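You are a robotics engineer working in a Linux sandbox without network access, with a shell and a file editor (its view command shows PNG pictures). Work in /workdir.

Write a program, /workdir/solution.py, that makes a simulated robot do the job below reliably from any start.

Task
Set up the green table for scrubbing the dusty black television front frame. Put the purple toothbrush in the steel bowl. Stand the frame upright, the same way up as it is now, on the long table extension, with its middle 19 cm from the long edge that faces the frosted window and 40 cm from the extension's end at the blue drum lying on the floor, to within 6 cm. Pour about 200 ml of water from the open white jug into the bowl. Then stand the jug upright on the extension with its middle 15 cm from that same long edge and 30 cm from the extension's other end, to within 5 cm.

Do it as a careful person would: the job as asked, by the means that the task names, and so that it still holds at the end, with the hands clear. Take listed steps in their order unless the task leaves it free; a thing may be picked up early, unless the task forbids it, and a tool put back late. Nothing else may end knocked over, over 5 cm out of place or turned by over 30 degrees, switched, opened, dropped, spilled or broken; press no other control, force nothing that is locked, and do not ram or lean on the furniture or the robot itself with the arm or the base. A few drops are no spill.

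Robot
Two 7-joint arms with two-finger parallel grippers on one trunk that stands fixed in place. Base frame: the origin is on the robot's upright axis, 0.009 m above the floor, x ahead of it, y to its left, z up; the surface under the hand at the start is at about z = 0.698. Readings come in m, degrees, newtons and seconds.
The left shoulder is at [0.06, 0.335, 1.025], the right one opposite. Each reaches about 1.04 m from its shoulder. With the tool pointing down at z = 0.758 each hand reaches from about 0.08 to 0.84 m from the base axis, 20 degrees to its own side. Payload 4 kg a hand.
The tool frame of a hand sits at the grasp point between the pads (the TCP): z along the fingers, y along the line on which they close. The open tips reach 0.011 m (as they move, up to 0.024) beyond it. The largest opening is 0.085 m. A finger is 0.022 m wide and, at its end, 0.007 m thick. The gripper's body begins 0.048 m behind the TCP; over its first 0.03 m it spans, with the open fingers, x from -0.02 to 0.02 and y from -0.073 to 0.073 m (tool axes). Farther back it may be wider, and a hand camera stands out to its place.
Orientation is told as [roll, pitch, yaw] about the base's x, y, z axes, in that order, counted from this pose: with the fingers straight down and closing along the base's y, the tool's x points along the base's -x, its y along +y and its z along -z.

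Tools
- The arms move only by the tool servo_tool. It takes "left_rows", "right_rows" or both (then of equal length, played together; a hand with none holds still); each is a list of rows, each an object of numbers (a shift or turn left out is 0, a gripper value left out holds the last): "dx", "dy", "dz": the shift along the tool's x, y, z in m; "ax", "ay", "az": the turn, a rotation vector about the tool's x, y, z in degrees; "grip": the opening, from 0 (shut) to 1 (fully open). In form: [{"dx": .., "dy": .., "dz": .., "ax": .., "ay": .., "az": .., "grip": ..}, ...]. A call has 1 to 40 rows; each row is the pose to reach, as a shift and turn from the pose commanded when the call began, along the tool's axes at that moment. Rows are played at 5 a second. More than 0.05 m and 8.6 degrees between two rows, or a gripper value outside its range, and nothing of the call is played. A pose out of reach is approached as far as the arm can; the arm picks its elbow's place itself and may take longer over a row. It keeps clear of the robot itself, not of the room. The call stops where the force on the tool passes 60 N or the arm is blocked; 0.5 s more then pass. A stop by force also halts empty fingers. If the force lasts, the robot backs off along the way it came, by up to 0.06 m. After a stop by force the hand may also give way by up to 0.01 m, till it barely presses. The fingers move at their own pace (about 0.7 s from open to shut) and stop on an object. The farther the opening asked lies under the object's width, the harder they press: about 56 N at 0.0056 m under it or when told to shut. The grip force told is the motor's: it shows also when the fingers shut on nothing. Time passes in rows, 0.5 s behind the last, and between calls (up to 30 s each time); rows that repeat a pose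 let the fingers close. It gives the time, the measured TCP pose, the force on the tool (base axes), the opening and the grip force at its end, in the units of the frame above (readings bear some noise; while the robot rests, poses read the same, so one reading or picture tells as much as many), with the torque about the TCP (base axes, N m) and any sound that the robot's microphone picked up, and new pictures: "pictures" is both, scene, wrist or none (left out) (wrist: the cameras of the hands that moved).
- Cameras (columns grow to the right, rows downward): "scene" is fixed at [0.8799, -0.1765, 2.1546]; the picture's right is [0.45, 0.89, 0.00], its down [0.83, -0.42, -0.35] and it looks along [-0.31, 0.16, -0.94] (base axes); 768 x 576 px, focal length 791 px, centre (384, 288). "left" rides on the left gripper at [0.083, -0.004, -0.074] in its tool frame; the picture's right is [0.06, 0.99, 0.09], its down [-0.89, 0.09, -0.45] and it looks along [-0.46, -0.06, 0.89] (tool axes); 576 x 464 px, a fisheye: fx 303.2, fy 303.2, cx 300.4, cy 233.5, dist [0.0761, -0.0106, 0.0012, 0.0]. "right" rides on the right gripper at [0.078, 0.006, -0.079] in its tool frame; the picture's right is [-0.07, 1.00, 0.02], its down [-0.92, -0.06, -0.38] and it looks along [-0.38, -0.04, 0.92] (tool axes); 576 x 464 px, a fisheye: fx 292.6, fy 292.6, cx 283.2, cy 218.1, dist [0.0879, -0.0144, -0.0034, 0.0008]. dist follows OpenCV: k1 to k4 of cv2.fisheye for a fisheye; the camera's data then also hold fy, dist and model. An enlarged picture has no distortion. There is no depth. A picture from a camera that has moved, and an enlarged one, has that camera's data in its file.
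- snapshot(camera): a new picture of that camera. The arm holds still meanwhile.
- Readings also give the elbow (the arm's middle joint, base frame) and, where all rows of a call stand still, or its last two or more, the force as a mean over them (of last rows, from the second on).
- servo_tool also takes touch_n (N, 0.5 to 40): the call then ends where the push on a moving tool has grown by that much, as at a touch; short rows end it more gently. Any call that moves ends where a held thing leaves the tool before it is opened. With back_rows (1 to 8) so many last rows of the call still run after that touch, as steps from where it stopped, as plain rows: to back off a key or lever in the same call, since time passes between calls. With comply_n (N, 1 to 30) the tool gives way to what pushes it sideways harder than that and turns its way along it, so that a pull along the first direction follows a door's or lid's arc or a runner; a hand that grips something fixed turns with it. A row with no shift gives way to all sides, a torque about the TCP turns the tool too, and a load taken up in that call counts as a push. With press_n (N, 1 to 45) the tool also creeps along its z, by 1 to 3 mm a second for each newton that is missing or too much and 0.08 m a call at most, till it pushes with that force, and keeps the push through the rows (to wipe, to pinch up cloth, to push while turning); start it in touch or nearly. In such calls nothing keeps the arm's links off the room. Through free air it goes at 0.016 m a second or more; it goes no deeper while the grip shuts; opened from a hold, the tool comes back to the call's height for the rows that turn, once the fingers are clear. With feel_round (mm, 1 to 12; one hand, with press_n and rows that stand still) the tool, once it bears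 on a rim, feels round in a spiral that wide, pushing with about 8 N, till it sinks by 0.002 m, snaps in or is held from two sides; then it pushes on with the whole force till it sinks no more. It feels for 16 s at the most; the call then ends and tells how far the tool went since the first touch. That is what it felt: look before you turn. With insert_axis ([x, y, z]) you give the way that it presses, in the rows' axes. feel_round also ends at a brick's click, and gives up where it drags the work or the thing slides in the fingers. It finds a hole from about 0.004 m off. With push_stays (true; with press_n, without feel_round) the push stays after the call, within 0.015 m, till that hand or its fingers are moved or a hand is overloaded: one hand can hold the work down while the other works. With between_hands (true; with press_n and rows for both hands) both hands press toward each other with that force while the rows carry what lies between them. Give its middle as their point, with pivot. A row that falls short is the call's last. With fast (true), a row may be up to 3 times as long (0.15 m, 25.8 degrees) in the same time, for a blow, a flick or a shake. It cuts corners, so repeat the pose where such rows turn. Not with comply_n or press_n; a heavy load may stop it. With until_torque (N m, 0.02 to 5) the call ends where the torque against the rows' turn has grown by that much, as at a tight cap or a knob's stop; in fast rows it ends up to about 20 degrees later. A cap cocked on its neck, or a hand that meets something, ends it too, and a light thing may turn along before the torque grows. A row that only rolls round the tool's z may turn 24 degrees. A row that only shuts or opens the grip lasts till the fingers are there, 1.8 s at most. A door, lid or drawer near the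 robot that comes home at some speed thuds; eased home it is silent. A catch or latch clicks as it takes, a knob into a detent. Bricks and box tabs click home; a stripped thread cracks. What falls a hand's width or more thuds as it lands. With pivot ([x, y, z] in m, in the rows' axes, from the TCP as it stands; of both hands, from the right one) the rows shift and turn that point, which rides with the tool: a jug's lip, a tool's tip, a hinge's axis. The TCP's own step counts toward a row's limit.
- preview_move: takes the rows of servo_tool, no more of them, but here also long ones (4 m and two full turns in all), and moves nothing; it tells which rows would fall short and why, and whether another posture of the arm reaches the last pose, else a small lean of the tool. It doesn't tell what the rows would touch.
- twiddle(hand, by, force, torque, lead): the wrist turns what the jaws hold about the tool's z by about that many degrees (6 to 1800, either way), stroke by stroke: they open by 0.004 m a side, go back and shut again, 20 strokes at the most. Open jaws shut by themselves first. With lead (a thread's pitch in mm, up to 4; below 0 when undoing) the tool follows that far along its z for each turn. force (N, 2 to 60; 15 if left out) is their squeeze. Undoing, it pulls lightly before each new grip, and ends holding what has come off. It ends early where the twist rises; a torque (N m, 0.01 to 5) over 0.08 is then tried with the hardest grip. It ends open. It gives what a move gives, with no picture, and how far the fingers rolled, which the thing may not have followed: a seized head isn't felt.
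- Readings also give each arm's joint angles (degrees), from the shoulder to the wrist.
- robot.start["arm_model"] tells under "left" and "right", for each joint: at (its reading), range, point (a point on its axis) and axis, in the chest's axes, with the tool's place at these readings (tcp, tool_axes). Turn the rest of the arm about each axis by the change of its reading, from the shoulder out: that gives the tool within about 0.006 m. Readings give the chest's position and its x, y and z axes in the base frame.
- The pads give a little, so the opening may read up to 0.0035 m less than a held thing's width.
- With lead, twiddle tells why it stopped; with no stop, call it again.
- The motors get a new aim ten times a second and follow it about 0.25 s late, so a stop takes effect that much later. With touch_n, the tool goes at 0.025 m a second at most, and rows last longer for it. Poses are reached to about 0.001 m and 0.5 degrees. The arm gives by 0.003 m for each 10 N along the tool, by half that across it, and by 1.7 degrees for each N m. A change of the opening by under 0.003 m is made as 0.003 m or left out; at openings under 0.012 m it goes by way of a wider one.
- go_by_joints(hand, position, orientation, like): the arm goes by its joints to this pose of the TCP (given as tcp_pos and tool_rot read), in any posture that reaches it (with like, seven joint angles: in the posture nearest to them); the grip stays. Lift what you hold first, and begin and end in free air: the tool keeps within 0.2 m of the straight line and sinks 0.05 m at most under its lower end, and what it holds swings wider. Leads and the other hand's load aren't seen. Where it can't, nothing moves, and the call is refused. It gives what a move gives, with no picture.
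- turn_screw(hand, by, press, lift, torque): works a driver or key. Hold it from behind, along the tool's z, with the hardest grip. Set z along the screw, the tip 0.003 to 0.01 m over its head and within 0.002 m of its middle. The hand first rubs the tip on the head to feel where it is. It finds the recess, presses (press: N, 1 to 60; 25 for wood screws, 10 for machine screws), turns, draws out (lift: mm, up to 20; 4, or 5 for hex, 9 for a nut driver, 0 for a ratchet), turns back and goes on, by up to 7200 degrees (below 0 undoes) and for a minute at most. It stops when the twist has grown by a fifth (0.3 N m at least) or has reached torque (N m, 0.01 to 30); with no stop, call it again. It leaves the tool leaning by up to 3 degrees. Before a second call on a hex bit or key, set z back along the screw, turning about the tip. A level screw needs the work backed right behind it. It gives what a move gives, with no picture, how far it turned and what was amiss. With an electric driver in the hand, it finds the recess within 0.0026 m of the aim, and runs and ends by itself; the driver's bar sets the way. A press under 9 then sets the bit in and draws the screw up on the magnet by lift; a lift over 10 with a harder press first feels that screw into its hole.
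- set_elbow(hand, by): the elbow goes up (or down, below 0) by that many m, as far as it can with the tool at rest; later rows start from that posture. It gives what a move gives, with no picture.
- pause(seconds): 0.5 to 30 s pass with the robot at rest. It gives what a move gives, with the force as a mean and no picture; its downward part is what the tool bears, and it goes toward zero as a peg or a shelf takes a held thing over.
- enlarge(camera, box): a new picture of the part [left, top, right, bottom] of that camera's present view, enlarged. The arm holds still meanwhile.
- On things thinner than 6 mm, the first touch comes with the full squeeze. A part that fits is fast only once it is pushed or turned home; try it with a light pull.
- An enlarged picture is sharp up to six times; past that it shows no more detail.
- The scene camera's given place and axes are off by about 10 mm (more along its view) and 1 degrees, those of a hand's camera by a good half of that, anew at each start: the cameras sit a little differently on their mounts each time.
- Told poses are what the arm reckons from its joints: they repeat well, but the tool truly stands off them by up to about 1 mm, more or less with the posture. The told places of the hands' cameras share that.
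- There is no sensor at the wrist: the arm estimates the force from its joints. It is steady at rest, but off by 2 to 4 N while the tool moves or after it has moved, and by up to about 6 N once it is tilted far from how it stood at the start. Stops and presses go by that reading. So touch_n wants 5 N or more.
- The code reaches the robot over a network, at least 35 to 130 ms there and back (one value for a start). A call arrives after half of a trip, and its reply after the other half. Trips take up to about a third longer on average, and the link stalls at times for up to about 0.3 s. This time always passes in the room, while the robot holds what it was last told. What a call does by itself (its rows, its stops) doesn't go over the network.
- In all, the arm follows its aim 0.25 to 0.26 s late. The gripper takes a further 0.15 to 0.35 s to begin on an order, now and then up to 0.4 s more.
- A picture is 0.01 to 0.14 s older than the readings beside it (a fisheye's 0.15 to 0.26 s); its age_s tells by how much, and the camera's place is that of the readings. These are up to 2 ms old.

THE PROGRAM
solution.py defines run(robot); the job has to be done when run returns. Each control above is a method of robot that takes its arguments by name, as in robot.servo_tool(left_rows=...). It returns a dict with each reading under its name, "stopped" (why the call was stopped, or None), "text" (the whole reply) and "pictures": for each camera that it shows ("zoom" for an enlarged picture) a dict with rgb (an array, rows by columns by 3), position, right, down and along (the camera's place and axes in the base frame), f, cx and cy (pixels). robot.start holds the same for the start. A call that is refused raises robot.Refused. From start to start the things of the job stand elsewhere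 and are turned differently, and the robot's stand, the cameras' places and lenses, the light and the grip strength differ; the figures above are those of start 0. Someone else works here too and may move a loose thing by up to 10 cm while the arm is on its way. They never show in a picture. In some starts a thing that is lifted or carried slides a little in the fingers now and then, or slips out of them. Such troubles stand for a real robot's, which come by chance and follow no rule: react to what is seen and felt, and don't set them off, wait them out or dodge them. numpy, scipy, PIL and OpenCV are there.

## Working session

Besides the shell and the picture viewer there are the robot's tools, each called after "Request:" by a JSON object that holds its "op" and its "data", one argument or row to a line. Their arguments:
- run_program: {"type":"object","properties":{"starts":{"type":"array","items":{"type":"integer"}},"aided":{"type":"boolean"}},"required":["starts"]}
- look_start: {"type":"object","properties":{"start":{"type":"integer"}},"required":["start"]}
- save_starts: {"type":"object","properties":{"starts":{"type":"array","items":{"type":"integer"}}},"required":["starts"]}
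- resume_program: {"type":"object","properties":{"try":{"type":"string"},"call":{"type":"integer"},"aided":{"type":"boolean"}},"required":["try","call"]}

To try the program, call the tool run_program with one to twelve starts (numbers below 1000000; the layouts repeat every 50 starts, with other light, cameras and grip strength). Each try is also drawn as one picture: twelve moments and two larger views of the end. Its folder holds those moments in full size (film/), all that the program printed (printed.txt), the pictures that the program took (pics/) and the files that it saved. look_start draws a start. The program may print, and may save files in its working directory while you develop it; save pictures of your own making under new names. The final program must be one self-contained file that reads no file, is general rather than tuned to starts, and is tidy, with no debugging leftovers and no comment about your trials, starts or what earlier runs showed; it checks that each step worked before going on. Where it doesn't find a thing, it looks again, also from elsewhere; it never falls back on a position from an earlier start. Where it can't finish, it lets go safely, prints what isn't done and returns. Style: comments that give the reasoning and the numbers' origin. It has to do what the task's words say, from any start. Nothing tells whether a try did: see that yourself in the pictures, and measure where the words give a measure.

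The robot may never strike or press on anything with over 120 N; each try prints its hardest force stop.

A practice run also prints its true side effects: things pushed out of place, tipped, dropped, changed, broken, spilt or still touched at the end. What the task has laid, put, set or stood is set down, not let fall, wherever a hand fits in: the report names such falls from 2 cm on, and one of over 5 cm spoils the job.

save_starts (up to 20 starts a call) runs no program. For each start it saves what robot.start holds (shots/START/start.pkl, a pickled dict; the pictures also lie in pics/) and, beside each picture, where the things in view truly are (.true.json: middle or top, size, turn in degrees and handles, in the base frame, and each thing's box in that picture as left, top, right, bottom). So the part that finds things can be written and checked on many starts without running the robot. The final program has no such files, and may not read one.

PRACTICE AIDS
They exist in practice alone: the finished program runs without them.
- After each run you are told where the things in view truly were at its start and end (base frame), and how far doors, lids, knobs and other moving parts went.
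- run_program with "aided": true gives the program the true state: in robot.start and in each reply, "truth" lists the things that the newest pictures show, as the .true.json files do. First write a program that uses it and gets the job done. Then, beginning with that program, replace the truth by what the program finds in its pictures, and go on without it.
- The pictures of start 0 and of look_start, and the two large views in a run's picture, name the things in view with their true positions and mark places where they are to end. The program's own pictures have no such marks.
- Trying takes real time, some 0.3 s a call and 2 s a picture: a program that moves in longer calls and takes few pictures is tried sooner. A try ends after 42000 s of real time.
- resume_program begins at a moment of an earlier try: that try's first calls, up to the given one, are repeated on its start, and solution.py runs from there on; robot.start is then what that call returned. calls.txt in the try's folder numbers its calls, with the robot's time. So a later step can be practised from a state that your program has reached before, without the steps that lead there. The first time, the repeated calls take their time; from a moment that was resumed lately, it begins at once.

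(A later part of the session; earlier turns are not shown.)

```bash
cd /workdir && cat src/40_things.py src/50_arm.py
```

```text
# --------------------------------------------------------------------------------------
# The things: outline models, and their fit to the edges in the pictures
# --------------------------------------------------------------------------------------


class Shape:
    """Convex parts, and rings that show as lines, about the middle of a thing's foot."""

    round = False

    def __init__(self, name, parts, rings=()):
        self.name, self.rings = name, rings
        self.hulls = [ConvexHull(part) for part in parts]
        # Planes that touch the edges and corners keep the distance true next to those.
        bevels = np.array([unit(v) for v in box(*[(-1, 0, 1)] * 3) if v.any()])
        self.planes = []
        for hull in self.hulls:
            touching = np.c_[bevels, -(hull.points @ bevels.T).max(0)]
            self.planes.append(np.unique(np.vstack([hull.equations, touching]).round(7), axis=0))
        self.corners = np.vstack(parts)
        faces = np.vstack([hull.points[hull.simplices] for hull in self.hulls])
        skin = along_lines(faces.reshape(-1, 3), np.roll(faces, 1, 1).reshape(-1, 3), 0.01)[0]
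        skin = np.vstack([self.corners, skin])
        self.skin = skin[np.unique((skin / 0.025).round(), axis=0, return_index=True)[1]]

    def distance(self, points):
        """How far the points lie outside."""
        return np.min([(points @ p[:, :3].T + p[:, 3]).max(-1) for p in self.planes], 0)

    def hides(self, points, eye, but=None):
        """Which of the points lie behind a part, as seen from the eye."""
        hidden = np.zeros(len(points), bool)
        for k, planes in enumerate(self.planes):
            if k != but:
                rate = (eye - points) @ planes[:, :3].T
                cut = (0.0005 - points @ planes[:, :3].T - planes[:, 3]) / (rate + 1e-12)
                enters = np.where(rate < 0, cut, 0).max(1, initial=0)
                hidden |= enters <= np.where(rate > 0, cut, 1).min(1, initial=1)
        return hidden

    def lines(self, eye, spacing):
        """The rings and each part's silhouette from the eye, as points and directions."""
        for ring in self.rings:
            yield along_lines(ring, np.roll(ring, 1, 0), spacing)
        for k, hull in enumerate(self.hulls):
            facing = hull.equations @ np.r_[eye, 1] > 0
            face, corner = np.nonzero(facing[:, None] & ~facing[hull.neighbors])
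            ends = [hull.points[hull.simplices[face, (corner + i) % 3]] for i in (1, 2)]
            points, tangents = along_lines(*ends, spacing)
            seen = ~self.hides(points, eye, but=k)
            yield points[seen], tangents[seen]


class Basin(Shape):
    """Steel mirrors the table, so its side has no outline to rely on. What shows is the rim's
    inner edge, and through that the edge of the flat bottom."""

    round = True

    def lines(self, eye, spacing):
        for ring in self.rings:
            points, tangents = along_lines(ring, np.roll(ring, 1, 0), spacing)
            rays = (eye - points) / (eye - points)[:, 2:]
            at_rim = points + rays * (RIM_Z - points[:, 2:])
            seen = np.linalg.norm(flat(at_rim), axis=1) < WALL_RADIUS + 0.001
            yield points[seen], tangents[seen]


def along_lines(starts, ends, spacing):
    """Evenly spaced points on a set of line segments, and the segments' directions there."""
    lengths = np.linalg.norm(ends - starts, axis=1)
    total = np.cumsum(lengths)
    at = np.arange(spacing / 2, lengths.sum(), spacing)
    i = np.searchsorted(total, at)
    tangents = (ends - starts)[i] / lengths[i, None]
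    return ends[i] - tangents * (total[i] - at)[:, None], tangents


def jug_section(z, x_max=0.085, inset=0.0):
    """The jug's level section: 170 by 116 mm with corners of radius 26 mm."""
    corner = circle(0.026 - inset, z, 16) @ turn(Z, 11.25)
    section = corner + np.sign(corner) * [0.059, 0.032, 0]
    section[:, 0] = np.minimum(section[:, 0], x_max)
    return section


def rod(a, b, radius):
    ring = circle(radius, 0, 12) @ tool_axes(np.subtract(b, a), Y).T
    return np.vstack([ring + a, ring + b])


# The proportions are measured in calibrated pictures; each thing's size is fitted anew.
# Jug: x points to the handle, which stands in a notch of the body; the neck is in the middle.
HANDLE_X, HANDLE_WIDTH, MOUTH_Z, MOUTH_RADIUS = 0.068, 0.023, 0.254, 0.021
JUG = Shape("jug", [
    np.vstack([jug_section(0, inset=0.008), jug_section(0.012), jug_section(0.118),
               jug_section(0.125, inset=0.005)]),
    np.vstack([jug_section(0.11, 0.024), jug_section(0.194, 0.024),
               jug_section(0.206, 0.024, 0.006), circle(0.024, 0.239, 16)]),
    rod((0, 0, 0.235), (0, 0, MOUTH_Z), MOUTH_RADIUS),
    rod((HANDLE_X, 0, 0.12), (HANDLE_X, 0, 0.206), HANDLE_WIDTH / 2),
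    rod((0.064, 0, 0.211), (0.02, 0, 0.224), HANDLE_WIDTH / 2),
], rings=[circle(MOUTH_RADIUS, MOUTH_Z, 24)])

# Frame: x runs along its width, y to its face; it stands on a plate that reaches backward.
BAR_Y, BAR_Z = (0.061, 0.082), (0.296, 0.329)
FRAME = Shape("television frame", [
    box((-0.219, 0.219), BAR_Y, BAR_Z),
    box((-0.22, -0.134), (0.055, 0.078), (0.003, 0.32)),
    box((0.134, 0.22), (0.055, 0.078), (0.003, 0.32)),
    box((-0.2, 0.2), (0.045, 0.081), (0.003, 0.075)),
    np.vstack([box((-0.145, 0.145), [-0.082], (0, 0.004)), box((-0.169, 0.169), [0.06], (0, 0.004))]),
])

# Bowl: the radii of its flat bottom, of the wall's upper edge and of the rolled rim.
BOTTOM_RADIUS, WALL_RADIUS, RIM_RADIUS, BOTTOM_Z, RIM_Z = 0.043, 0.092, 0.1, 0.002, 0.09
BOWL = Basin("bowl", [
    np.vstack([circle(0.05, 0, 24), circle(0.082, 0.036, 24), circle(RIM_RADIUS, RIM_Z, 24)]),
], rings=[circle(WALL_RADIUS, RIM_Z), circle(BOTTOM_RADIUS, BOTTOM_Z)])

# Toothbrush: x points to its head.
BRUSH_LENGTH = 0.186
BRUSH = Shape("toothbrush", [box((-BRUSH_LENGTH / 2, BRUSH_LENGTH / 2), (-0.006, 0.006), (0, 0.015))])


class Thing:
    """A shape at a pose and in a size."""

    def __init__(self, shape, pose, scale=1.0):
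        self.shape, self.pose, self.scale = shape, pose, scale
        self.foot = pose[0]
        self.yaw = wrap(yaw_of(pose[1][:, 1]) - 90)  # things are only tilted about their y

    def at(self, pose):
        return Thing(self.shape, pose, self.scale)

    def point(self, own):
        """From the shape's own measures to the base frame."""
        return self.foot + self.scale * np.asarray(own) @ self.pose[1].T

    def own(self, points):
        return (points - self.foot) @ self.pose[1] / self.scale

    def distance(self, points):
        return self.scale * self.shape.distance(self.own(points))

    def apart(self, other):
        """How far any corner lies from where it is in another sighting."""
        return np.linalg.norm(self.point(self.shape.corners) -
                              self.at(other.pose).point(self.shape.corners), axis=1).max()

    def outline(self, view, spacing, behind=()):
        """The outline in own measures, as far as it shows from behind other things, and its
        direction in the picture as a doubled angle."""
        own, tangents = map(np.vstack, zip(*self.shape.lines(self.own(view.position), spacing)))
        for other in behind:
            seen = ~other.shape.hides(other.own(self.point(own)), other.own(view.position))
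            own, tangents = own[seen], tangents[seen]
        run = view.pixels(self.point(own + 0.001 * tangents)) - view.pixels(self.point(own))
        angle = 2 * np.arctan2(run[:, 0], -run[:, 1])
        return own, np.column_stack([np.cos(angle), np.sin(angle)])


def edge_field(view, sigma):
    """The edges' directions as doubled angles, so that light-dark and dark-light count alike.

    Dividing by the contrast nearby lets the faint edge of white on pale green count nearly
    as much as black on green. Clutter runs in all directions and so sums to nothing.
    """
    sigma = 2 ** (np.round(2 * np.log2(max(sigma, 1))) / 2)
    if sigma not in view.fields:
        light, red, blue = tints(blur(view.rgb, sigma) + 40, np.ones(3))
        layers = np.dstack([light, 2 * red, blue]).astype(np.float32)
        gy, gx = np.gradient(layers * sigma, axis=(0, 1))
        xx, yy, xy = (gx * gx).sum(2), (gy * gy).sum(2), (gx * gy).sum(2)
        strength = np.sqrt(xx + yy) + 1e-9
        nearby = cv2.dilate(strength, np.ones((int(2 * sigma) * 2 + 1,) * 2))
        weight = 1 / (strength * (blur(nearby, sigma) + 0.012))  # 0.012: a step of 3 percent
        view.fields[sigma] = np.dstack([(xx - yy) * weight, 2 * xy * weight]).astype(np.float32)
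    return view.fields[sigma] * view.free[..., None]


def field_for(view, thing, width):
    """The edge field blurred to a width in metres at the thing's distance."""
    middle = thing.point(thing.shape.corners.mean(0))
    return edge_field(view, width * view.focal[0] / np.linalg.norm(middle - view.position))


def scan(thing, views, reach, step, yaws):
    """The best upright poses within a square round the thing's foot, as (score, thing)."""
    offsets = level_grid((-reach, reach + 1e-6), (-reach, reach + 1e-6), 0, step).reshape(-1, 1, 3)
    fields = [field_for(view, thing, 0.4 * step) for view in views]
    found = []
    for yaw in [0] if thing.shape.round else yaws:
        turned = thing.at((thing.foot, turn(Z, yaw)))
        score = 0
        for view, field in zip(views, fields):
            own, directions = turned.outline(view, 0.012)
            score += np.einsum("ijk,jk->i", view.at(turned.point(own) + offsets, field), directions)
        best = np.argmax(score)
        found.append((score[best], turned.at(shifted(turned.pose, offsets[best, 0]))))
    return found


def refine(thing, views, vary, count, widths=(0.004, 0.0015, 0.0007)):
    """Fit by `count` parameters, of which vary(thing, x) makes a changed thing.

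    A parameter's unit is about a metre at the outline. Gives the thing and its match: the
    mean agreement of the outline in view with the edges, 0 for chance and 1 at the most.
    """
    others = [other for other in views[0].things.values() if other.shape is not thing.shape]
    for width in widths:
        lines = [(view, field_for(view, thing, width), *thing.outline(view, 0.004, others))
                 for view in views]

        def cost(x):
            moved = vary(thing, x)
            return -sum(np.vdot(view.at(moved.point(own), field), directions)
                        for view, field, own, directions in lines)

        simplex = 1.5 * width * np.vstack([np.zeros(count), np.eye(count)])
        fit = minimize(cost, simplex[0], method="Nelder-Mead",
                       options={"initial_simplex": simplex, "xatol": width / 10, "fatol": 1})
        thing = vary(thing, fit.x)
    in_view = sum(view.sees(thing.point(own)).sum() for view, _, own, _ in lines)
    # Less than one outline's length in view proves little.
    return thing, -fit.fun / max(in_view, len(thing.outline(views[-1], 0.004)[0]))


def standing(thing, x):
    """The thing slid over the table, scaled and (unless it is round) turned."""
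    yaw = thing.yaw + (0 if thing.shape.round else np.degrees(x[3] / 0.1))
    scale = np.clip(thing.scale + x[2] / 0.2, 0.85, 1.15)
    return Thing(thing.shape, (thing.foot + [x[0], x[1], 0], turn(Z, yaw)), scale)


def best_of(candidates, count):
    return [thing for _, thing in sorted(candidates, key=lambda c: -c[0])[:count]]


def settle(candidates, views):
    """The best of the scanned poses after a close fit, and its match."""
    fits = [refine(thing, views, standing, 3 if thing.shape.round else 4)
            for thing in best_of(candidates, 3)]
    return max(fits, key=lambda fit: fit[1])


def find_anywhere(shape, views, z, scale):
    """Search all of the table that the arms reach: roughly in tiles, then the best six closely."""
    rough = []
    for foot in level_grid((0.33, 0.9), (-0.63, 0.64), z, 0.18).reshape(-1, 3):
        tile = scan(Thing(shape, (foot, np.eye(3)), scale), views, 0.09, 0.018, range(0, 360, 15))
        rough.append(max(tile, key=lambda c: c[0]))
    return settle([c for thing in best_of(rough, 6)
                   for c in scan(thing, views, 0.04, 0.008, np.arange(0, 360, 7.5))], views)


def find_near(thing, views):
    """Search round the last known place, a little farther than someone may have moved it."""
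    return settle(scan(thing, views, 0.12, 0.008, thing.yaw + np.arange(-45, 46, 7.5)), views)


def purple(view, grid):
    """Red and blue both well over green and about alike; the rags are far redder."""
    _, red, blue = tints(view.at(grid), view.table_colour)
    return (red > 0.16) & (blue > 0.2) & (blue > 0.75 * red) & (blue < 2.2 * red) & view.sees(grid)


def find_brush(view, z):
    """The toothbrush lying on the table: a slim purple streak that is in view as a whole."""
    grid = level_grid(WORK_X, WORK_Y, z + 0.005, 0.0015)  # through its handle's middle
    mask = cv2.morphologyEx(purple(view, grid).astype(np.uint8), cv2.MORPH_CLOSE, np.ones((3, 3)))
    hidden = cv2.dilate((~view.sees(grid)).astype(np.uint8), np.ones((5, 5))) > 0
    _, labels, stats, _ = cv2.connectedComponentsWithStats(mask)
    for label in 1 + np.argsort(-stats[1:, cv2.CC_STAT_AREA])[:8]:
        points = grid[labels == label]
        way = np.linalg.svd(points - points.mean(0), full_matrices=False)[2][0]
        run = (points - points.mean(0)) @ way
        slim = np.std(points @ np.cross(way, Z)) < 0.007
        if slim and 0.15 < np.ptp(run) < 0.22 and not hidden[labels == label].any():
            # The bristles make the head the darker end.
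            shade = [view.at(points[abs(run - end) < 0.025]).mean() for end in (run.min(), run.max())]
            middle = flat(points.mean(0) + way * (run.max() + run.min()) / 2) + z * Z
            yaw = yaw_of(way if shade[1] < shade[0] else -way)
            return Thing(BRUSH, (middle, turn(Z, yaw)), np.ptp(run) / BRUSH_LENGTH)
    return None


# --------------------------------------------------------------------------------------
# The arms
# --------------------------------------------------------------------------------------

FULL_OPENING = 0.085
ARM_BALLS, WRIST_BALLS = 10, 3
LEAST_MARGIN = 3  # degrees; at a joint limit the servo swings the elbow and the tool strays
# Postures with the elbow up and the hand half a metre over the table: ahead, and swung aside.
AHEAD = np.array([0.0, 19, 0, 55, 0, 106, 0])
ASIDE = np.array([-40.0, 15, 0, 57, 0, 103, 0])
# From these the camera looks along the extension, down on it, and over it at the main table.
LOOKOUTS = np.array([[10, 19, 0, 58, 0, 103, 90], AHEAD, [15, -15, 0, 115, 0, 25, 0]])


class Chain:
    """An arm's kinematics from the told model. All methods take many postures at once."""

    def __init__(self, start, side):
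        model = start["arm_model"][side]
        chest = np.array(start["chest position"]), np.array(start["chest axes"]).T
        self.reference = np.array(model["at"])
        self.low, self.high = np.array(model["range"]).T
        self.points = np.array(model["point"]) @ chest[1].T + chest[0]
        self.axes = np.array([unit(chest[1] @ axis) for axis in model["axis"]])
        self.crosses = np.cross(np.eye(3), self.axes[:, None])
        tcp, axes = compose(chest, (np.array(model["tcp"]), np.array(model["tool_axes"]).T))
        self.tool = tcp, tool_axes(axes[:, 2], axes[:, 1])

    def forward(self, postures):
        """The tool's places and rotations, and a point on and the way of each joint's axis."""
        angles = np.radians(postures - self.reference).T[..., None, None]
        spin, shift = np.tile(np.eye(3), (len(postures), 1, 1)), 0
        points, axes = [], []
        for angle, point, axis, cross in zip(angles, self.points, self.axes, self.crosses):
            points.append(spin @ point + shift)
            axes.append(spin @ axis)
            spin = spin @ (np.eye(3) + np.sin(angle) * cross + (1 - np.cos(angle)) * (cross @ cross))
            shift = points[-1] - spin @ point
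        return spin @ self.tool[0] + shift, spin @ self.tool[1], np.stack(points, 1), np.stack(axes, 1)

    def solve(self, postures, pose, steps):
        """Reach the pose with the least joint motion, as the servo does; drop what can't."""
        for step in range(steps + 1):
            if not len(postures):
                return postures, np.zeros(0, bool)
            tcp, spin, points, axes = self.forward(postures)
            off = Rotation.from_matrix(pose[1] @ spin.transpose(0, 2, 1)).as_rotvec()
            miss = np.hstack([pose[0] - tcp, 0.3 * off])  # 0.3 m: from the wrist to the TCP
            if step == steps:
                return postures, np.linalg.norm(miss, axis=1) < 0.001
            rates = np.concatenate([np.cross(axes, tcp[:, None] - points), 0.3 * axes], 2)
            square = rates.transpose(0, 2, 1) @ rates + 1e-4 * np.eye(6)
            change = np.degrees(rates @ np.linalg.solve(square, miss[..., None]))[..., 0]
            change /= np.maximum(1, np.abs(change).max(1, keepdims=True) / 30)
            postures = np.clip(postures + change, self.low, self.high)

    def postures_for(self, pose):
        """A spread of the postures that reach the pose."""
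        seeds = np.random.default_rng(0).uniform([-110, 10, -110, 30, -170, -110, -170],
                                                 [110, 100, 110, 130, 170, 110, 170], (60, 7))
        postures, reached = self.solve(seeds, pose, 16)
        return postures[reached]

    def follow(self, postures, poses):
        """The postures at each pose, for those first postures that get through all of them."""
        track = np.zeros((0, *postures.shape))
        for pose in poses:
            postures, reached = self.solve(postures, pose, 3)
            track = np.vstack([track, postures[None]])[:, reached & (self.margin(postures) > LEAST_MARGIN)]
            postures = track[-1]
        return track

    def margin(self, postures):
        """Degrees to the nearest joint limit, or to where the servo's choice gets erratic:
        a straight elbow, and shoulder or wrist axes in line."""
        limits = np.minimum(postures - self.low, self.high - postures).min(1)
        return np.min([limits, postures[:, 3] - 15, *(5 + abs(postures[:, [1, 5]])).T], 0)

    def balls(self, postures, opening):
        """Centres and radii of balls that cover the arm; the last four are the fingers."""
        tcp, spin, joints, _ = self.forward(postures)
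        shoulder, elbow, wrist = (joints[:, [i]] for i in (1, 3, 5))
        shares = np.linspace(0.2, 1, 5)[:, None]
        hand = [(0, 0, z, 0.05) for z in (-0.25, -0.2, -0.15)]
        hand += [(0, 0, -0.105, 0.043), (0.085, 0, -0.097, 0.03)]  # the palm and the camera
        for y, z, radius in ((0.042 + 0.12 * opening, -0.068, 0.022),
                             (opening / 2 + 0.018, -0.032, 0.016), (opening / 2 + 0.002, 0.005, 0.012)):
            hand += [(0, y, z, radius), (0, -y, z, radius)]
        hand = np.array(hand)
        centres = np.concatenate([shoulder + shares * (elbow - shoulder), elbow + shares * (wrist - elbow),
                                  tcp[:, None] + hand[:, :3] @ spin.transpose(0, 2, 1)], 1)
        return centres, np.r_[np.full(ARM_BALLS, 0.065), hand[:, 3]]


class Arm:
    """Moves one arm and keeps the readings, which both arms share, up to date."""

    def __init__(self, robot, side, readings):
        self.robot, self.side, self.readings = robot, side, readings
        self.chain = Chain(robot.start, side)

    def read(self, name):
        return np.array(self.readings[f"{self.side}_{name}"], float)

    @property
    def pose(self):
        return tool_pose(self.readings, self.side)

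    @property
    def posture(self):
        return self.read("joint angles")

    @property
    def opening(self):
        return float(self.read("gripper_width"))

    def balls(self):
        centres, radii = self.chain.balls(self.posture[None], self.opening)
        return centres[0], radii

    def call(self, control, **arguments):
        try:
            reply = getattr(self.robot, control)(**arguments)
        except self.robot.Refused as refusal:
            raise Trouble(f"the {self.side} arm's move was refused: {refusal}") from None
        self.readings.update(reply)
        return reply["stopped"]

    def play(self, poses, **options):
        """One servo call through the poses; tells why it stopped, if it did.

        Rows count from the measured pose, so the sag under a load is made up for.
        """
        rows = []
        for pose in poses:
            shift, spin = compose(inverse(self.pose), pose)
            values = np.r_[shift, Rotation.from_matrix(spin).as_rotvec(degrees=True)]
            rows.append(dict(zip(("dx", "dy", "dz", "ax", "ay", "az"), values.tolist())))
        return self.call("servo_tool", **{self.side + "_rows": rows}, **options)

    def move(self, *poses, step=0.035, angle=6.0, **options):
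        """Go along straight lines through the poses; any stop on the way is trouble."""
        rows = between([self.pose, *poses], step, angle)
        per_call = min(40, int(170 / angle))  # a rotation vector tells less than half a turn
        for first in range(0, len(rows), per_call):
            stopped = self.play(rows[first:first + per_call], **options)
            if stopped:
                raise Trouble(f"the {self.side} arm stopped: {stopped}")
        if np.linalg.norm(self.pose[0] - rows[-1][0]) > 0.01:
            raise Trouble(f"the {self.side} arm fell short")

    def feel_down(self, depth):
        """Sink until something bears the hand, and tell whether it did.

        7 N is over the force's error in motion. A stop takes 0.25 s: 2 mm more at this pace.
        """
        rows = between([self.pose, shifted(self.pose, -depth * Z)], 0.0016, 1)
        return any(self.play(rows[first:first + 40], touch_n=7) for first in range(0, len(rows), 40))

    def grip(self, opening):
        row = {"grip": float(np.clip(opening / FULL_OPENING, 0, 1))}
        self.call("servo_tool", **{self.side + "_rows": [row] * 3})

    def swing(self, posture):
        """Go by the joints to the posture, in hops too short for the robot to pick a way."""
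        hops = int(np.ceil(np.abs(posture - self.posture).max() / 45))
        for hop in np.linspace(self.posture, posture, hops + 1)[1:]:
            tcp, spin = (a[0] for a in self.chain.forward(hop[None])[:2])
            angles = Rotation.from_matrix(spin @ FINGERS_DOWN).as_euler("xyz", degrees=True)
            stopped = self.call("go_by_joints", hand=self.side, position=tcp.tolist(),
                                orientation=angles.tolist(), like=hop.tolist())
            if stopped:
                raise Trouble(f"the {self.side} arm stopped: {stopped}")
```

```bash
cd /workdir && cat src/60_bench.py
```

```text
# --------------------------------------------------------------------------------------
# The workplace: what is known of it, and ways through it
# --------------------------------------------------------------------------------------

GOOD_MATCH = 0.29  # an outline in its true place matches 0.35 or more, clutter 0.25 at most


def shortage(room, ample):
    """A cost that is nil where there is ample room and endless where there is none."""
    return np.where(room > 0, np.maximum(ample / np.maximum(room, 1e-9) - 1, 0), np.inf)


class Bench:
    """The robot at its table, and the things on it as they were last seen."""

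    def __init__(self, robot):
        self.robot = robot
        self.readings = dict(robot.start)
        self.arms = self.left, self.right = [Arm(robot, s, self.readings) for s in ("left", "right")]
        self.z = 0.7  # the told height of the top, which is only a first guess
        self.extension = None
        self.errors, self.colours, self.things = {}, {}, {}
        self.latest = []
        self.shoulder_turns = itertools.cycle((0, 20, -10, 10))
        self.hold = None
        self.poured = 0.0

    # Looking

    def view(self, camera):
        view = View(self.robot.snapshot(camera=camera)["pictures"][camera], camera, dict(self.readings))
        if self.extension:
            self.adopt(view)
            view.hide_fingers()
        for arm in self.arms:
            centres, radii = arm.balls()
            view.hide_balls(centres[:ARM_BALLS] if arm.side == camera else centres, radii)
        return view

    def adopt(self, view):
        view.correct(self.errors[view.camera])
        view.table_colour, view.things = self.colours[view.camera], self.things

    def views(self):
        """What the three cameras show; new pictures are only taken after a move."""
        if not self.latest or self.latest[0].readings["clock"] != self.readings["clock"]:
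            self.latest = [self.view(camera) for camera in ("left", "right", "scene")]
        return self.latest

    def tour(self):
        """Views from each hand at the lookouts, and from above once both arms are aside.
        Each tour has the shoulders turned otherwise than the one before."""
        views, shoulder_turn = [], next(self.shoulder_turns)
        for arm in self.arms:
            for posture in LOOKOUTS + shoulder_turn * np.eye(7)[0]:
                self.travel(arm, posture)
                views.append(self.view(arm.side))
            self.travel(arm, ASIDE)
        return views + [self.view("scene")]

    def survey(self):
        """Picture the table from several sides; measure it, the cameras and the things."""
        views = [self.view(arm.side) for arm in self.arms]
        for arm in self.arms:
            # First up, to 10 cm over the frame's top, and inward to stay well within reach.
            inward = unit(flat(arm.chain.points[0] - arm.pose[0]))
            arm.move(shifted(arm.pose, max(0, 1.17 - arm.pose[0][2]) * (Z + inward / 2)))
        views += self.tour()
        self.colours = table_colours(views, self.z)
        self.z, self.errors = calibrate(views, self.z, self.colours)
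        self.extension = Extension(views, self.z, self.colours)
        for view in views:
            self.adopt(view)
        for shape, camera in ((FRAME, "left"), (BOWL, "right"), (JUG, "right"), (BRUSH, "right")):
            self.spot(shape, [view for view in views[2:] if view.camera in (camera, "scene")])

    def spot(self, shape, views, anywhere=False):
        """Note where the views show the thing, and tell whether they do."""
        if shape is BRUSH:
            found = [(np.linalg.norm(brush.foot - view.position), brush)
                     for view in views if (brush := find_brush(view, self.z))]
            thing = min(found, key=lambda f: f[0])[1] if found else None
        else:
            if anywhere or shape not in self.things:
                thing, match = find_anywhere(shape, views, self.z, 1.0)
            else:
                thing, match = find_near(self.things[shape], views)
            thing = thing if match > GOOD_MATCH else None
        if thing:
            self.things[shape] = thing
        return bool(thing)

    def find(self, shape):
        """Where the thing is now. If it isn't seen at once, look again from other places."""
        if self.spot(shape, self.views()):
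            return self.things[shape]
        for _ in range(2):
            if self.spot(shape, self.tour(), anywhere=True):
                return self.things[shape]
        raise Trouble(f"the {shape.name} isn't found")

    def moved(self, shapes):
        """Look for the things again, and tell how far the one that moved the most has."""
        before = [self.things[shape] for shape in shapes if shape in self.things]
        return max((self.things[thing.shape].apart(thing) for thing in before
                    if self.spot(thing.shape, self.views())), default=0)

    # Planning

    def upright(self, foot, yaw, height=0.0):
        """The pose of a thing that stands on the table, or hangs so high over it."""
        return flat(foot) + (self.z + height) * Z, turn(Z, yaw)

    def gaps(self, arm, postures, opening, without=None):
        """For each posture, the arm's distance from the things, the robot and the table.

        With a thing left out the hand is at work, and its height is the step's own affair.
        """
        centres, radii = arm.chain.balls(postures, opening)
        x, y, z = np.moveaxis(centres, -1, 0)
        # Until the table is surveyed, anything as tall as the frame may stand anywhere on it.
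        table = np.maximum(z - self.z - (0 if self.extension else 0.38), 0.25 - x)
        if without:
            table[:, ARM_BALLS + WRIST_BALLS:] = np.inf
        # The robot itself: the plate that bears the arms, its mast, this arm's column, the other arm.
        plate, mast = z - 0.75 + 10 * np.maximum(x - 0.2, 0), np.hypot(x, y) - 0.05
        column = np.maximum(np.linalg.norm(flat(centres - arm.chain.points[0]), axis=-1), z - 1.03) - 0.05
        column[:, :ARM_BALLS - 3] = np.inf
        others, other_radii = self.arms[arm is self.left].balls()
        other = (np.linalg.norm(centres[:, :, None] - others, axis=-1) - other_radii).min(-1)
        gaps = [table, plate, mast, column, other]
        gaps += [thing.distance(centres) for shape, thing in self.things.items() if shape is not without]
        if self.extension:
            # The picture tube and the cartons begin 0.72 m from the window's edge.
            gaps.append(np.maximum(0.72 - self.extension.depth(centres), z - self.z - 0.45))
        return (np.min(gaps, 0) - radii).min(1)

    def room(self, thing, poses):
        """The least distance from the other things as the thing is carried through the poses."""
        skin = np.vstack([thing.at(pose).point(thing.shape.skin)
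                          for pose in poses[:1] + between(poses, 0.03, 12)])
        return min((other.distance(skin).min() for shape, other in self.things.items()
                    if shape not in (thing.shape, BRUSH)), default=np.inf)

    def choose(self, ways, opening, without, as_it_stands=False):
        """The best of the ways (cost, arm, tool poses, ...): its whole cost, the way, and the
        posture to begin it in.

        The servo is played through from each posture that reaches the first pose. Coming
        near a joint limit or an obstacle adds to a way's own cost.
        """
        best, starts = (np.inf, None, None), {}
        for way in sorted(ways, key=lambda way: way[0]):
            cost, arm, poses = way[:3]
            if cost >= best[0]:
                break
            key = arm.side, poses[0][0].tobytes(), poses[0][1].tobytes()
            if key not in starts:
                starts[key] = arm.posture[None] if as_it_stands else arm.chain.postures_for(poses[0])
            track = arm.chain.follow(starts[key], poses[:1] + between(poses, 0.05, 12))
            if not track.size:
                continue
            postures = track.reshape(-1, 7)
            margins = arm.chain.margin(postures).reshape(len(track), -1).min(0)
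            gaps = self.gaps(arm, postures, opening, without).reshape(len(track), -1).min(0)
            costs = cost + shortage(margins - LEAST_MARGIN, 15) + shortage(gaps, 0.035)
            i = np.argmin(costs + np.abs(track[0] - arm.posture).sum(1) / 1000)
            if costs[i] < best[0]:
                best = costs[i], way, track[0, i]
        return best

    def travel(self, arm, posture):
        """Swing the empty hand to the posture, by the shortest clear way through a net of
        postures. A link of the net is only tried, and cut if need be, once a way uses it."""
        if abs(posture - arm.posture).max() < 1:
            return
        centres, radii = (a[ARM_BALLS + WRIST_BALLS:] for a in arm.balls())
        if any((thing.distance(centres) < radii + 0.01).any() for thing in self.things.values()):
            arm.move(backed(arm.pose, 0.08), step=0.015)  # something was put right next to the hand
        ends = np.array([arm.posture, posture])
        random = np.random.default_rng(0)
        net = [random.dirichlet([0.5] * 3, 300) @ [*ends, AHEAD] + random.normal(0, 20, (300, 7))]
        # Out of a tight place the way leads upward.
        for end, *pose in zip(ends, *arm.chain.forward(ends)[:2]):
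            net += [arm.chain.solve(end[None], shifted(pose, rise * Z), 6)[0] for rise in (0.1, 0.2, 0.3)]
        net = np.clip(np.vstack(net), arm.chain.low + 8, arm.chain.high - 8)
        net = np.vstack([ends, net[self.gaps(arm, net, arm.opening) > 0.06]])
        needed = np.minimum(0.04, self.gaps(arm, net, arm.opening) - 0.005)
        lengths = np.linalg.norm(net[:, None] - net, axis=2) + 10  # each stop counts 10 degrees

        def is_blocked(a, b):
            link = np.linspace(net[a], net[b], int(lengths[a, b] / 3))
            return self.gaps(arm, link, arm.opening).min() < min(needed[a], needed[b])

        for _ in range(1500):
            before = dijkstra(lengths, indices=1, return_predecessors=True)[1]
            if before[0] < 0:
                break
            way = [0]
            while way[-1] != 1:
                way.append(before[way[-1]])
            blocked = [link for link in zip(way, way[1:]) if is_blocked(*link)]
            for a, b in blocked:
                lengths[a, b] = lengths[b, a] = 0
            if not blocked:
                for stop in way[1:]:
                    arm.swing(net[stop])
                return
        raise Trouble(f"there is no clear way for the {arm.side} arm")

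    def clear_hands(self):
        """Put back what is still held, and swing both arms aside."""
        if self.hold:
            self.hold.put_back()
        for arm in self.arms:
            self.travel(arm, ASIDE)
```

```bash
cd /workdir && cat src/70_steps.py
```

```text
# --------------------------------------------------------------------------------------
# Taking, carrying and setting down
# --------------------------------------------------------------------------------------

STANDOFF = 0.09  # the last look is from here: the open fingers are still clear of the thing
CARRY = 0.025    # things are carried this low, so that one that slips out lands on its foot


class Handling:
    """A way to take a thing and where to carry it.

    grasps(bench, thing) gives (cost, arm, tool pose), routes(bench, thing) gives (cost, the
    thing's poses). The fingers come with this opening and shut to within these widths.
    """

    def __init__(self, shape, grasps, routes, opening, widths):
        self.shape, self.grasps, self.routes = shape, grasps, routes
        self.opening, self.widths = opening, widths

    def plan(self, bench, thing):
        """Choose a grasp together with a route that the arm can then follow."""
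        ways = []
        for (cost, arm, pose), (more, route) in itertools.product(self.grasps(bench, thing),
                                                                  self.routes(bench, thing)):
            grasp = compose(inverse(thing.pose), pose)
            poses = [backed(pose, STANDOFF), pose, *(compose(place, grasp) for place in route)]
            ways.append((cost + more, arm, poses + [backed(poses[-1], STANDOFF)], grasp))
        return bench.choose(ways, self.opening, self.shape)


class Hold:
    """One thing in one hand, from the approach to the letting go."""

    def __init__(self, bench, handling):
        """Bring the open hand to the standoff. Anything may be moved while the arm is on its
        way, so look again from there, and plan anew until nothing has changed."""
        self.bench, self.handling, self.shape = bench, handling, handling.shape
        for _ in range(4):
            planned = bench.things[self.shape]
            _, way, posture = handling.plan(bench, planned)
            if not way:
                raise Trouble(f"there is no clear way to take the {self.shape.name}")
            _, self.arm, _, self.grasp = way
            bench.travel(bench.arms[self.arm is bench.left], ASIDE)
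            bench.travel(self.arm, posture)
            self.arm.grip(FULL_OPENING)
            if not bench.spot(self.shape, bench.views()):
                bench.find(self.shape)
            elif max(bench.things[self.shape].apart(planned), self.others_moved()) < 0.02:
                break
        else:
            raise Trouble(f"the {self.shape.name} isn't seen in one place")
        self.lying = bench.things[self.shape]
        self.trail = [shifted(self.lying.pose, CARRY * Z)]
        self.arm.grip(handling.opening)
        self.empty_force = self.arm.read("ft_force")
        bench.hold = self

    @property
    def thing(self):
        return self.lying.at(compose(self.arm.pose, inverse(self.grasp)))

    def tool_at(self, place):
        return compose(place, self.grasp)

    def others_moved(self):
        return self.bench.moved([shape for shape in (BOWL, JUG, FRAME) if shape is not self.shape])

    def holds(self):
        return self.handling.widths[0] < self.arm.opening < self.handling.widths[1]

    def check(self):
        self.bench.things[self.shape] = self.thing
        if not self.holds():
            raise Trouble(f"the {self.shape.name} isn't in the fingers")

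    def lift(self):
        """Shut the fingers and lift slowly, so that a poor hold shows while the thing is low."""
        self.arm.grip(0)
        self.check()
        # The fingers centre the thing between them; along them it stays where it was.
        place, spin = compose(inverse(self.arm.pose), self.lying.pose)
        place[1] = inverse(self.grasp)[0][1]
        self.grasp = inverse((place, spin))
        self.carry(shifted(self.thing.pose, CARRY * Z), step=0.005)

    def take(self):
        self.arm.move(self.tool_at(self.lying.pose), step=0.015)
        self.lift()

    def resight(self):
        """See how the thing sits in the fingers now. It may have tipped about the line they
        close on, or slid toward its foot, so the fit begins from such poses too. Where glare
        leaves no outline, the fingers' opening has to do."""
        tcp, closing, down = self.arm.pose[0], self.arm.pose[1][:, 1], -self.thing.pose[1][:, 2]

        def in_hand(thing, x):
            spin = Rotation.from_rotvec(x[:3] / 0.1).as_matrix()
            return thing.at((tcp + spin @ (thing.foot - tcp) + x[3:], spin @ thing.pose[1]))

        guesses = [in_hand(self.thing, np.r_[0.1 * np.radians(tip) * closing, slide * down])
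                   for tip in (0, -10, 10) for slide in (0, 0.012, 0.024)]
        thing, match = max((refine(guess, self.bench.views(), in_hand, 6, (0.008, 0.003, 0.001))
                            for guess in guesses), key=lambda fit: fit[1])
        if match > GOOD_MATCH:
            self.grasp = compose(inverse(thing.pose), self.arm.pose)
        self.check()

    def route(self, routes):
        """The best of the routes from where the thing and the arm are now."""
        ways = [(cost, self.arm, [self.arm.pose, *map(self.tool_at, route),
                                  backed(self.tool_at(route[-1]), STANDOFF)], route)
                for cost, route in routes(self.bench, self.thing)]
        _, way, _ = self.bench.choose(ways, self.handling.opening, self.shape, as_it_stands=True)
        if not way:
            raise Trouble(f"there is no clear way to carry the {self.shape.name}")
        return way[3]

    def carry(self, *places, step=0.015, angle=3.0):
        self.trail += between([self.thing.pose, *places], 0.045, 8)
        self.arm.move(*map(self.tool_at, places), step=step, angle=angle)
        self.check()

    def retrace(self, mark, step=0.015, angle=4.0):
        """Go back the way that the thing came, to where its trail was so long."""
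        gaps = [self.thing.apart(self.thing.at(place)) for place in self.trail]
        back = self.trail[mark - 1:max(mark, np.argmin(gaps))][::-1]
        self.arm.move(*map(self.tool_at, back), step=step, angle=angle)
        del self.trail[mark:]
        self.check()

    def set_down(self):
        lowest = self.thing.point(self.shape.corners)[:, 2].min()
        if not self.arm.feel_down(lowest - self.bench.z + 0.02):
            raise Trouble(f"the table isn't felt under the {self.shape.name}")
        self.let_go(backed(self.arm.pose, STANDOFF))

    def let_go(self, away):
        """Open and withdraw. Fingers that lost the frame stay shut: they would open onto its bar."""
        thing = self.thing
        self.bench.things[self.shape] = thing.at(self.bench.upright(thing.foot, thing.yaw))
        if self.holds() or self.shape is not FRAME:
            self.arm.grip(self.handling.opening)
        self.bench.hold = None
        self.arm.move(away, step=0.015)

    def put_back(self):
        """After trouble, set the thing down where it came from, or else where it is."""
        try:
            if self.holds():
                self.retrace(1)
        except Trouble as trouble:
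            print(f"On the way back, {trouble}.")
        if self.holds():
            self.set_down()
        else:
            self.let_go(backed(self.arm.pose, STANDOFF))


# --------------------------------------------------------------------------------------
# The toothbrush
# --------------------------------------------------------------------------------------


def brush_grasps(bench, brush):
    """Across its middle, with a fingertip's corner on the table; leaning along it adds reach.
    Where the bowl is in the way: nearer its head, or rolled aside by as much as leaves the
    upper fingertip under the handle's middle."""
    along, across, _ = brush.pose[1].T
    for arm, lean, flip, off, roll in itertools.product(
            bench.arms, range(-50, 51, 10), (1, -1), (-0.008, 0.025), (0, -12, 12)):
        spin = turn(along, roll) @ tool_axes(turn(across, -lean) @ -Z, flip * across)
        tips = brush.foot + off * along + (abs(spin[2, :2]) @ [0.011, 0.023]) * Z
        cost = (lean / 30) ** 2 + (arm is bench.left) + 2 * (off > 0) + 7 * (roll != 0)
        yield cost, arm, backed((tips, spin), tip_reach(0))


def brush_routes(bench, brush):
    """To 9 cm over its place: the head at the bottom's edge, the handle on the rim opposite."""
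    bowl = bench.things[BOWL]
    head, rim = bowl.scale * np.array([[BOTTOM_RADIUS, 0, BOTTOM_Z], [-WALL_RADIUS, 0, RIM_Z]])
    along = unit(head - rim)
    rest = head - along * brush.scale * BRUSH_LENGTH / 2, tool_axes(np.cross(along, Y), Y)
    high = shifted(brush.pose, max(0, bench.z + RIM_Z + 0.05 - brush.foot[2]) * Z)
    for swing in range(-90, 91, 30):
        over = compose((bowl.foot + STANDOFF * Z, turn(Z, brush.yaw + swing)), rest)
        yield abs(swing) / 90, [high, over]


def put_brush_in_bowl(bench):
    bench.find(BRUSH)
    hold = Hold(bench, Handling(BRUSH, brush_grasps, brush_routes, 0.032, (0.003, 0.018)))
    arm = hold.arm
    # The handle is under a centimetre thick, so the table is felt for.
    arm.move(shifted(hold.tool_at(hold.lying.pose), 0.012 * Z), step=0.02)
    if not arm.feel_down(0.03):
        raise Trouble("the table isn't felt at the toothbrush")
    touch = arm.pose
    # The tips come 2 mm forward as they shut, but a rolled hand's lower tip rises by more.
    rolled = abs(touch[1][2, 1]) > 0.1
    for height in (0.008, -0.002 if rolled else 0.003):
        arm.move(shifted(touch, height * Z))
    hold.lift()
    for _ in range(4):
        bowl = bench.things[BOWL]
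        hold.carry(*hold.route(brush_routes), step=0.025, angle=5)
        if bench.spot(BOWL, bench.views()) and bench.things[BOWL].apart(bowl) < 0.005:
            break
    else:
        raise Trouble("the bowl isn't seen under the toothbrush")
    # It stops 3 mm short: the light bowl would slide before a touch is felt.
    hold.carry(shifted(hold.thing.pose, (0.02 - STANDOFF) * Z))
    arm.feel_down(0.017)
    hold.let_go(shifted(arm.pose, 0.14 * Z))
    del bench.things[BRUSH]


def brush_is_in_bowl(bench):
    """At least a quarter of the brush's 15 square cm shows purple through the bowl's opening."""
    step = 0.0015
    grid = level_grid((-0.1, 0.1), (-0.1, 0.1), RIM_Z, step)
    opening = bench.find(BOWL).point(grid[np.linalg.norm(flat(grid), axis=-1) < WALL_RADIUS])
    return any(purple(view, opening).sum() * step ** 2 > 3.5e-4 for view in bench.views())


# --------------------------------------------------------------------------------------
# The frame
# --------------------------------------------------------------------------------------


def frame_goal(bench):
    return bench.extension.spot(0.19, 0.40, drum_end=True)


def frame_grasps(bench, frame):
    """From behind, one finger over the top bar and one under it: the frame hangs plumb there.

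    The aim is 3 mm high, so that the fingers lift the frame rather than press on it. Coming
    at a slant keeps the wrist off the shoulder; the camera is on the side that swings away.
    """
    bar = frame.point([0, np.mean(BAR_Y), np.mean(BAR_Z) + 0.003])
    for arm, slant in itertools.product(bench.arms, (-30, -20, -10, 10, 20, 30)):
        pose = bar, tool_axes(heading(frame.yaw + 90 + slant), np.sign(slant) * Z)
        yield (slant / 40) ** 2 + (arm is bench.right), arm, pose


def frame_routes(bench, frame):
    """Straight to its place, and square to the table unless that leaves too little room."""
    table = bench.extension
    for swing, dodge in itertools.product(range(-30, 61, 15), (0, 0.02)):
        yaw = yaw_of(-table.along) + swing
        route = [bench.upright(frame.foot, frame.yaw, CARRY),
                 bench.upright(frame_goal(bench) + dodge * table.along, yaw, CARRY)]
        crowding = shortage(bench.room(frame, route), 0.03) + shortage(bench.room(frame, route[1:]), 0.07)
        yield abs(swing) / 60 + dodge / 0.03 + crowding, route


def stand_frame(bench):
    hold = Hold(bench, Handling(FRAME, frame_grasps, frame_routes, FULL_OPENING, (0.015, 0.05)))
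    hold.take()
    hold.carry(*hold.route(frame_routes))
    hold.set_down()


def frame_is_placed(bench):
    """Within the 6 cm asked, less 2 cm for the errors of measuring."""
    return np.linalg.norm(bench.find(FRAME).foot - frame_goal(bench)) < 0.04
```

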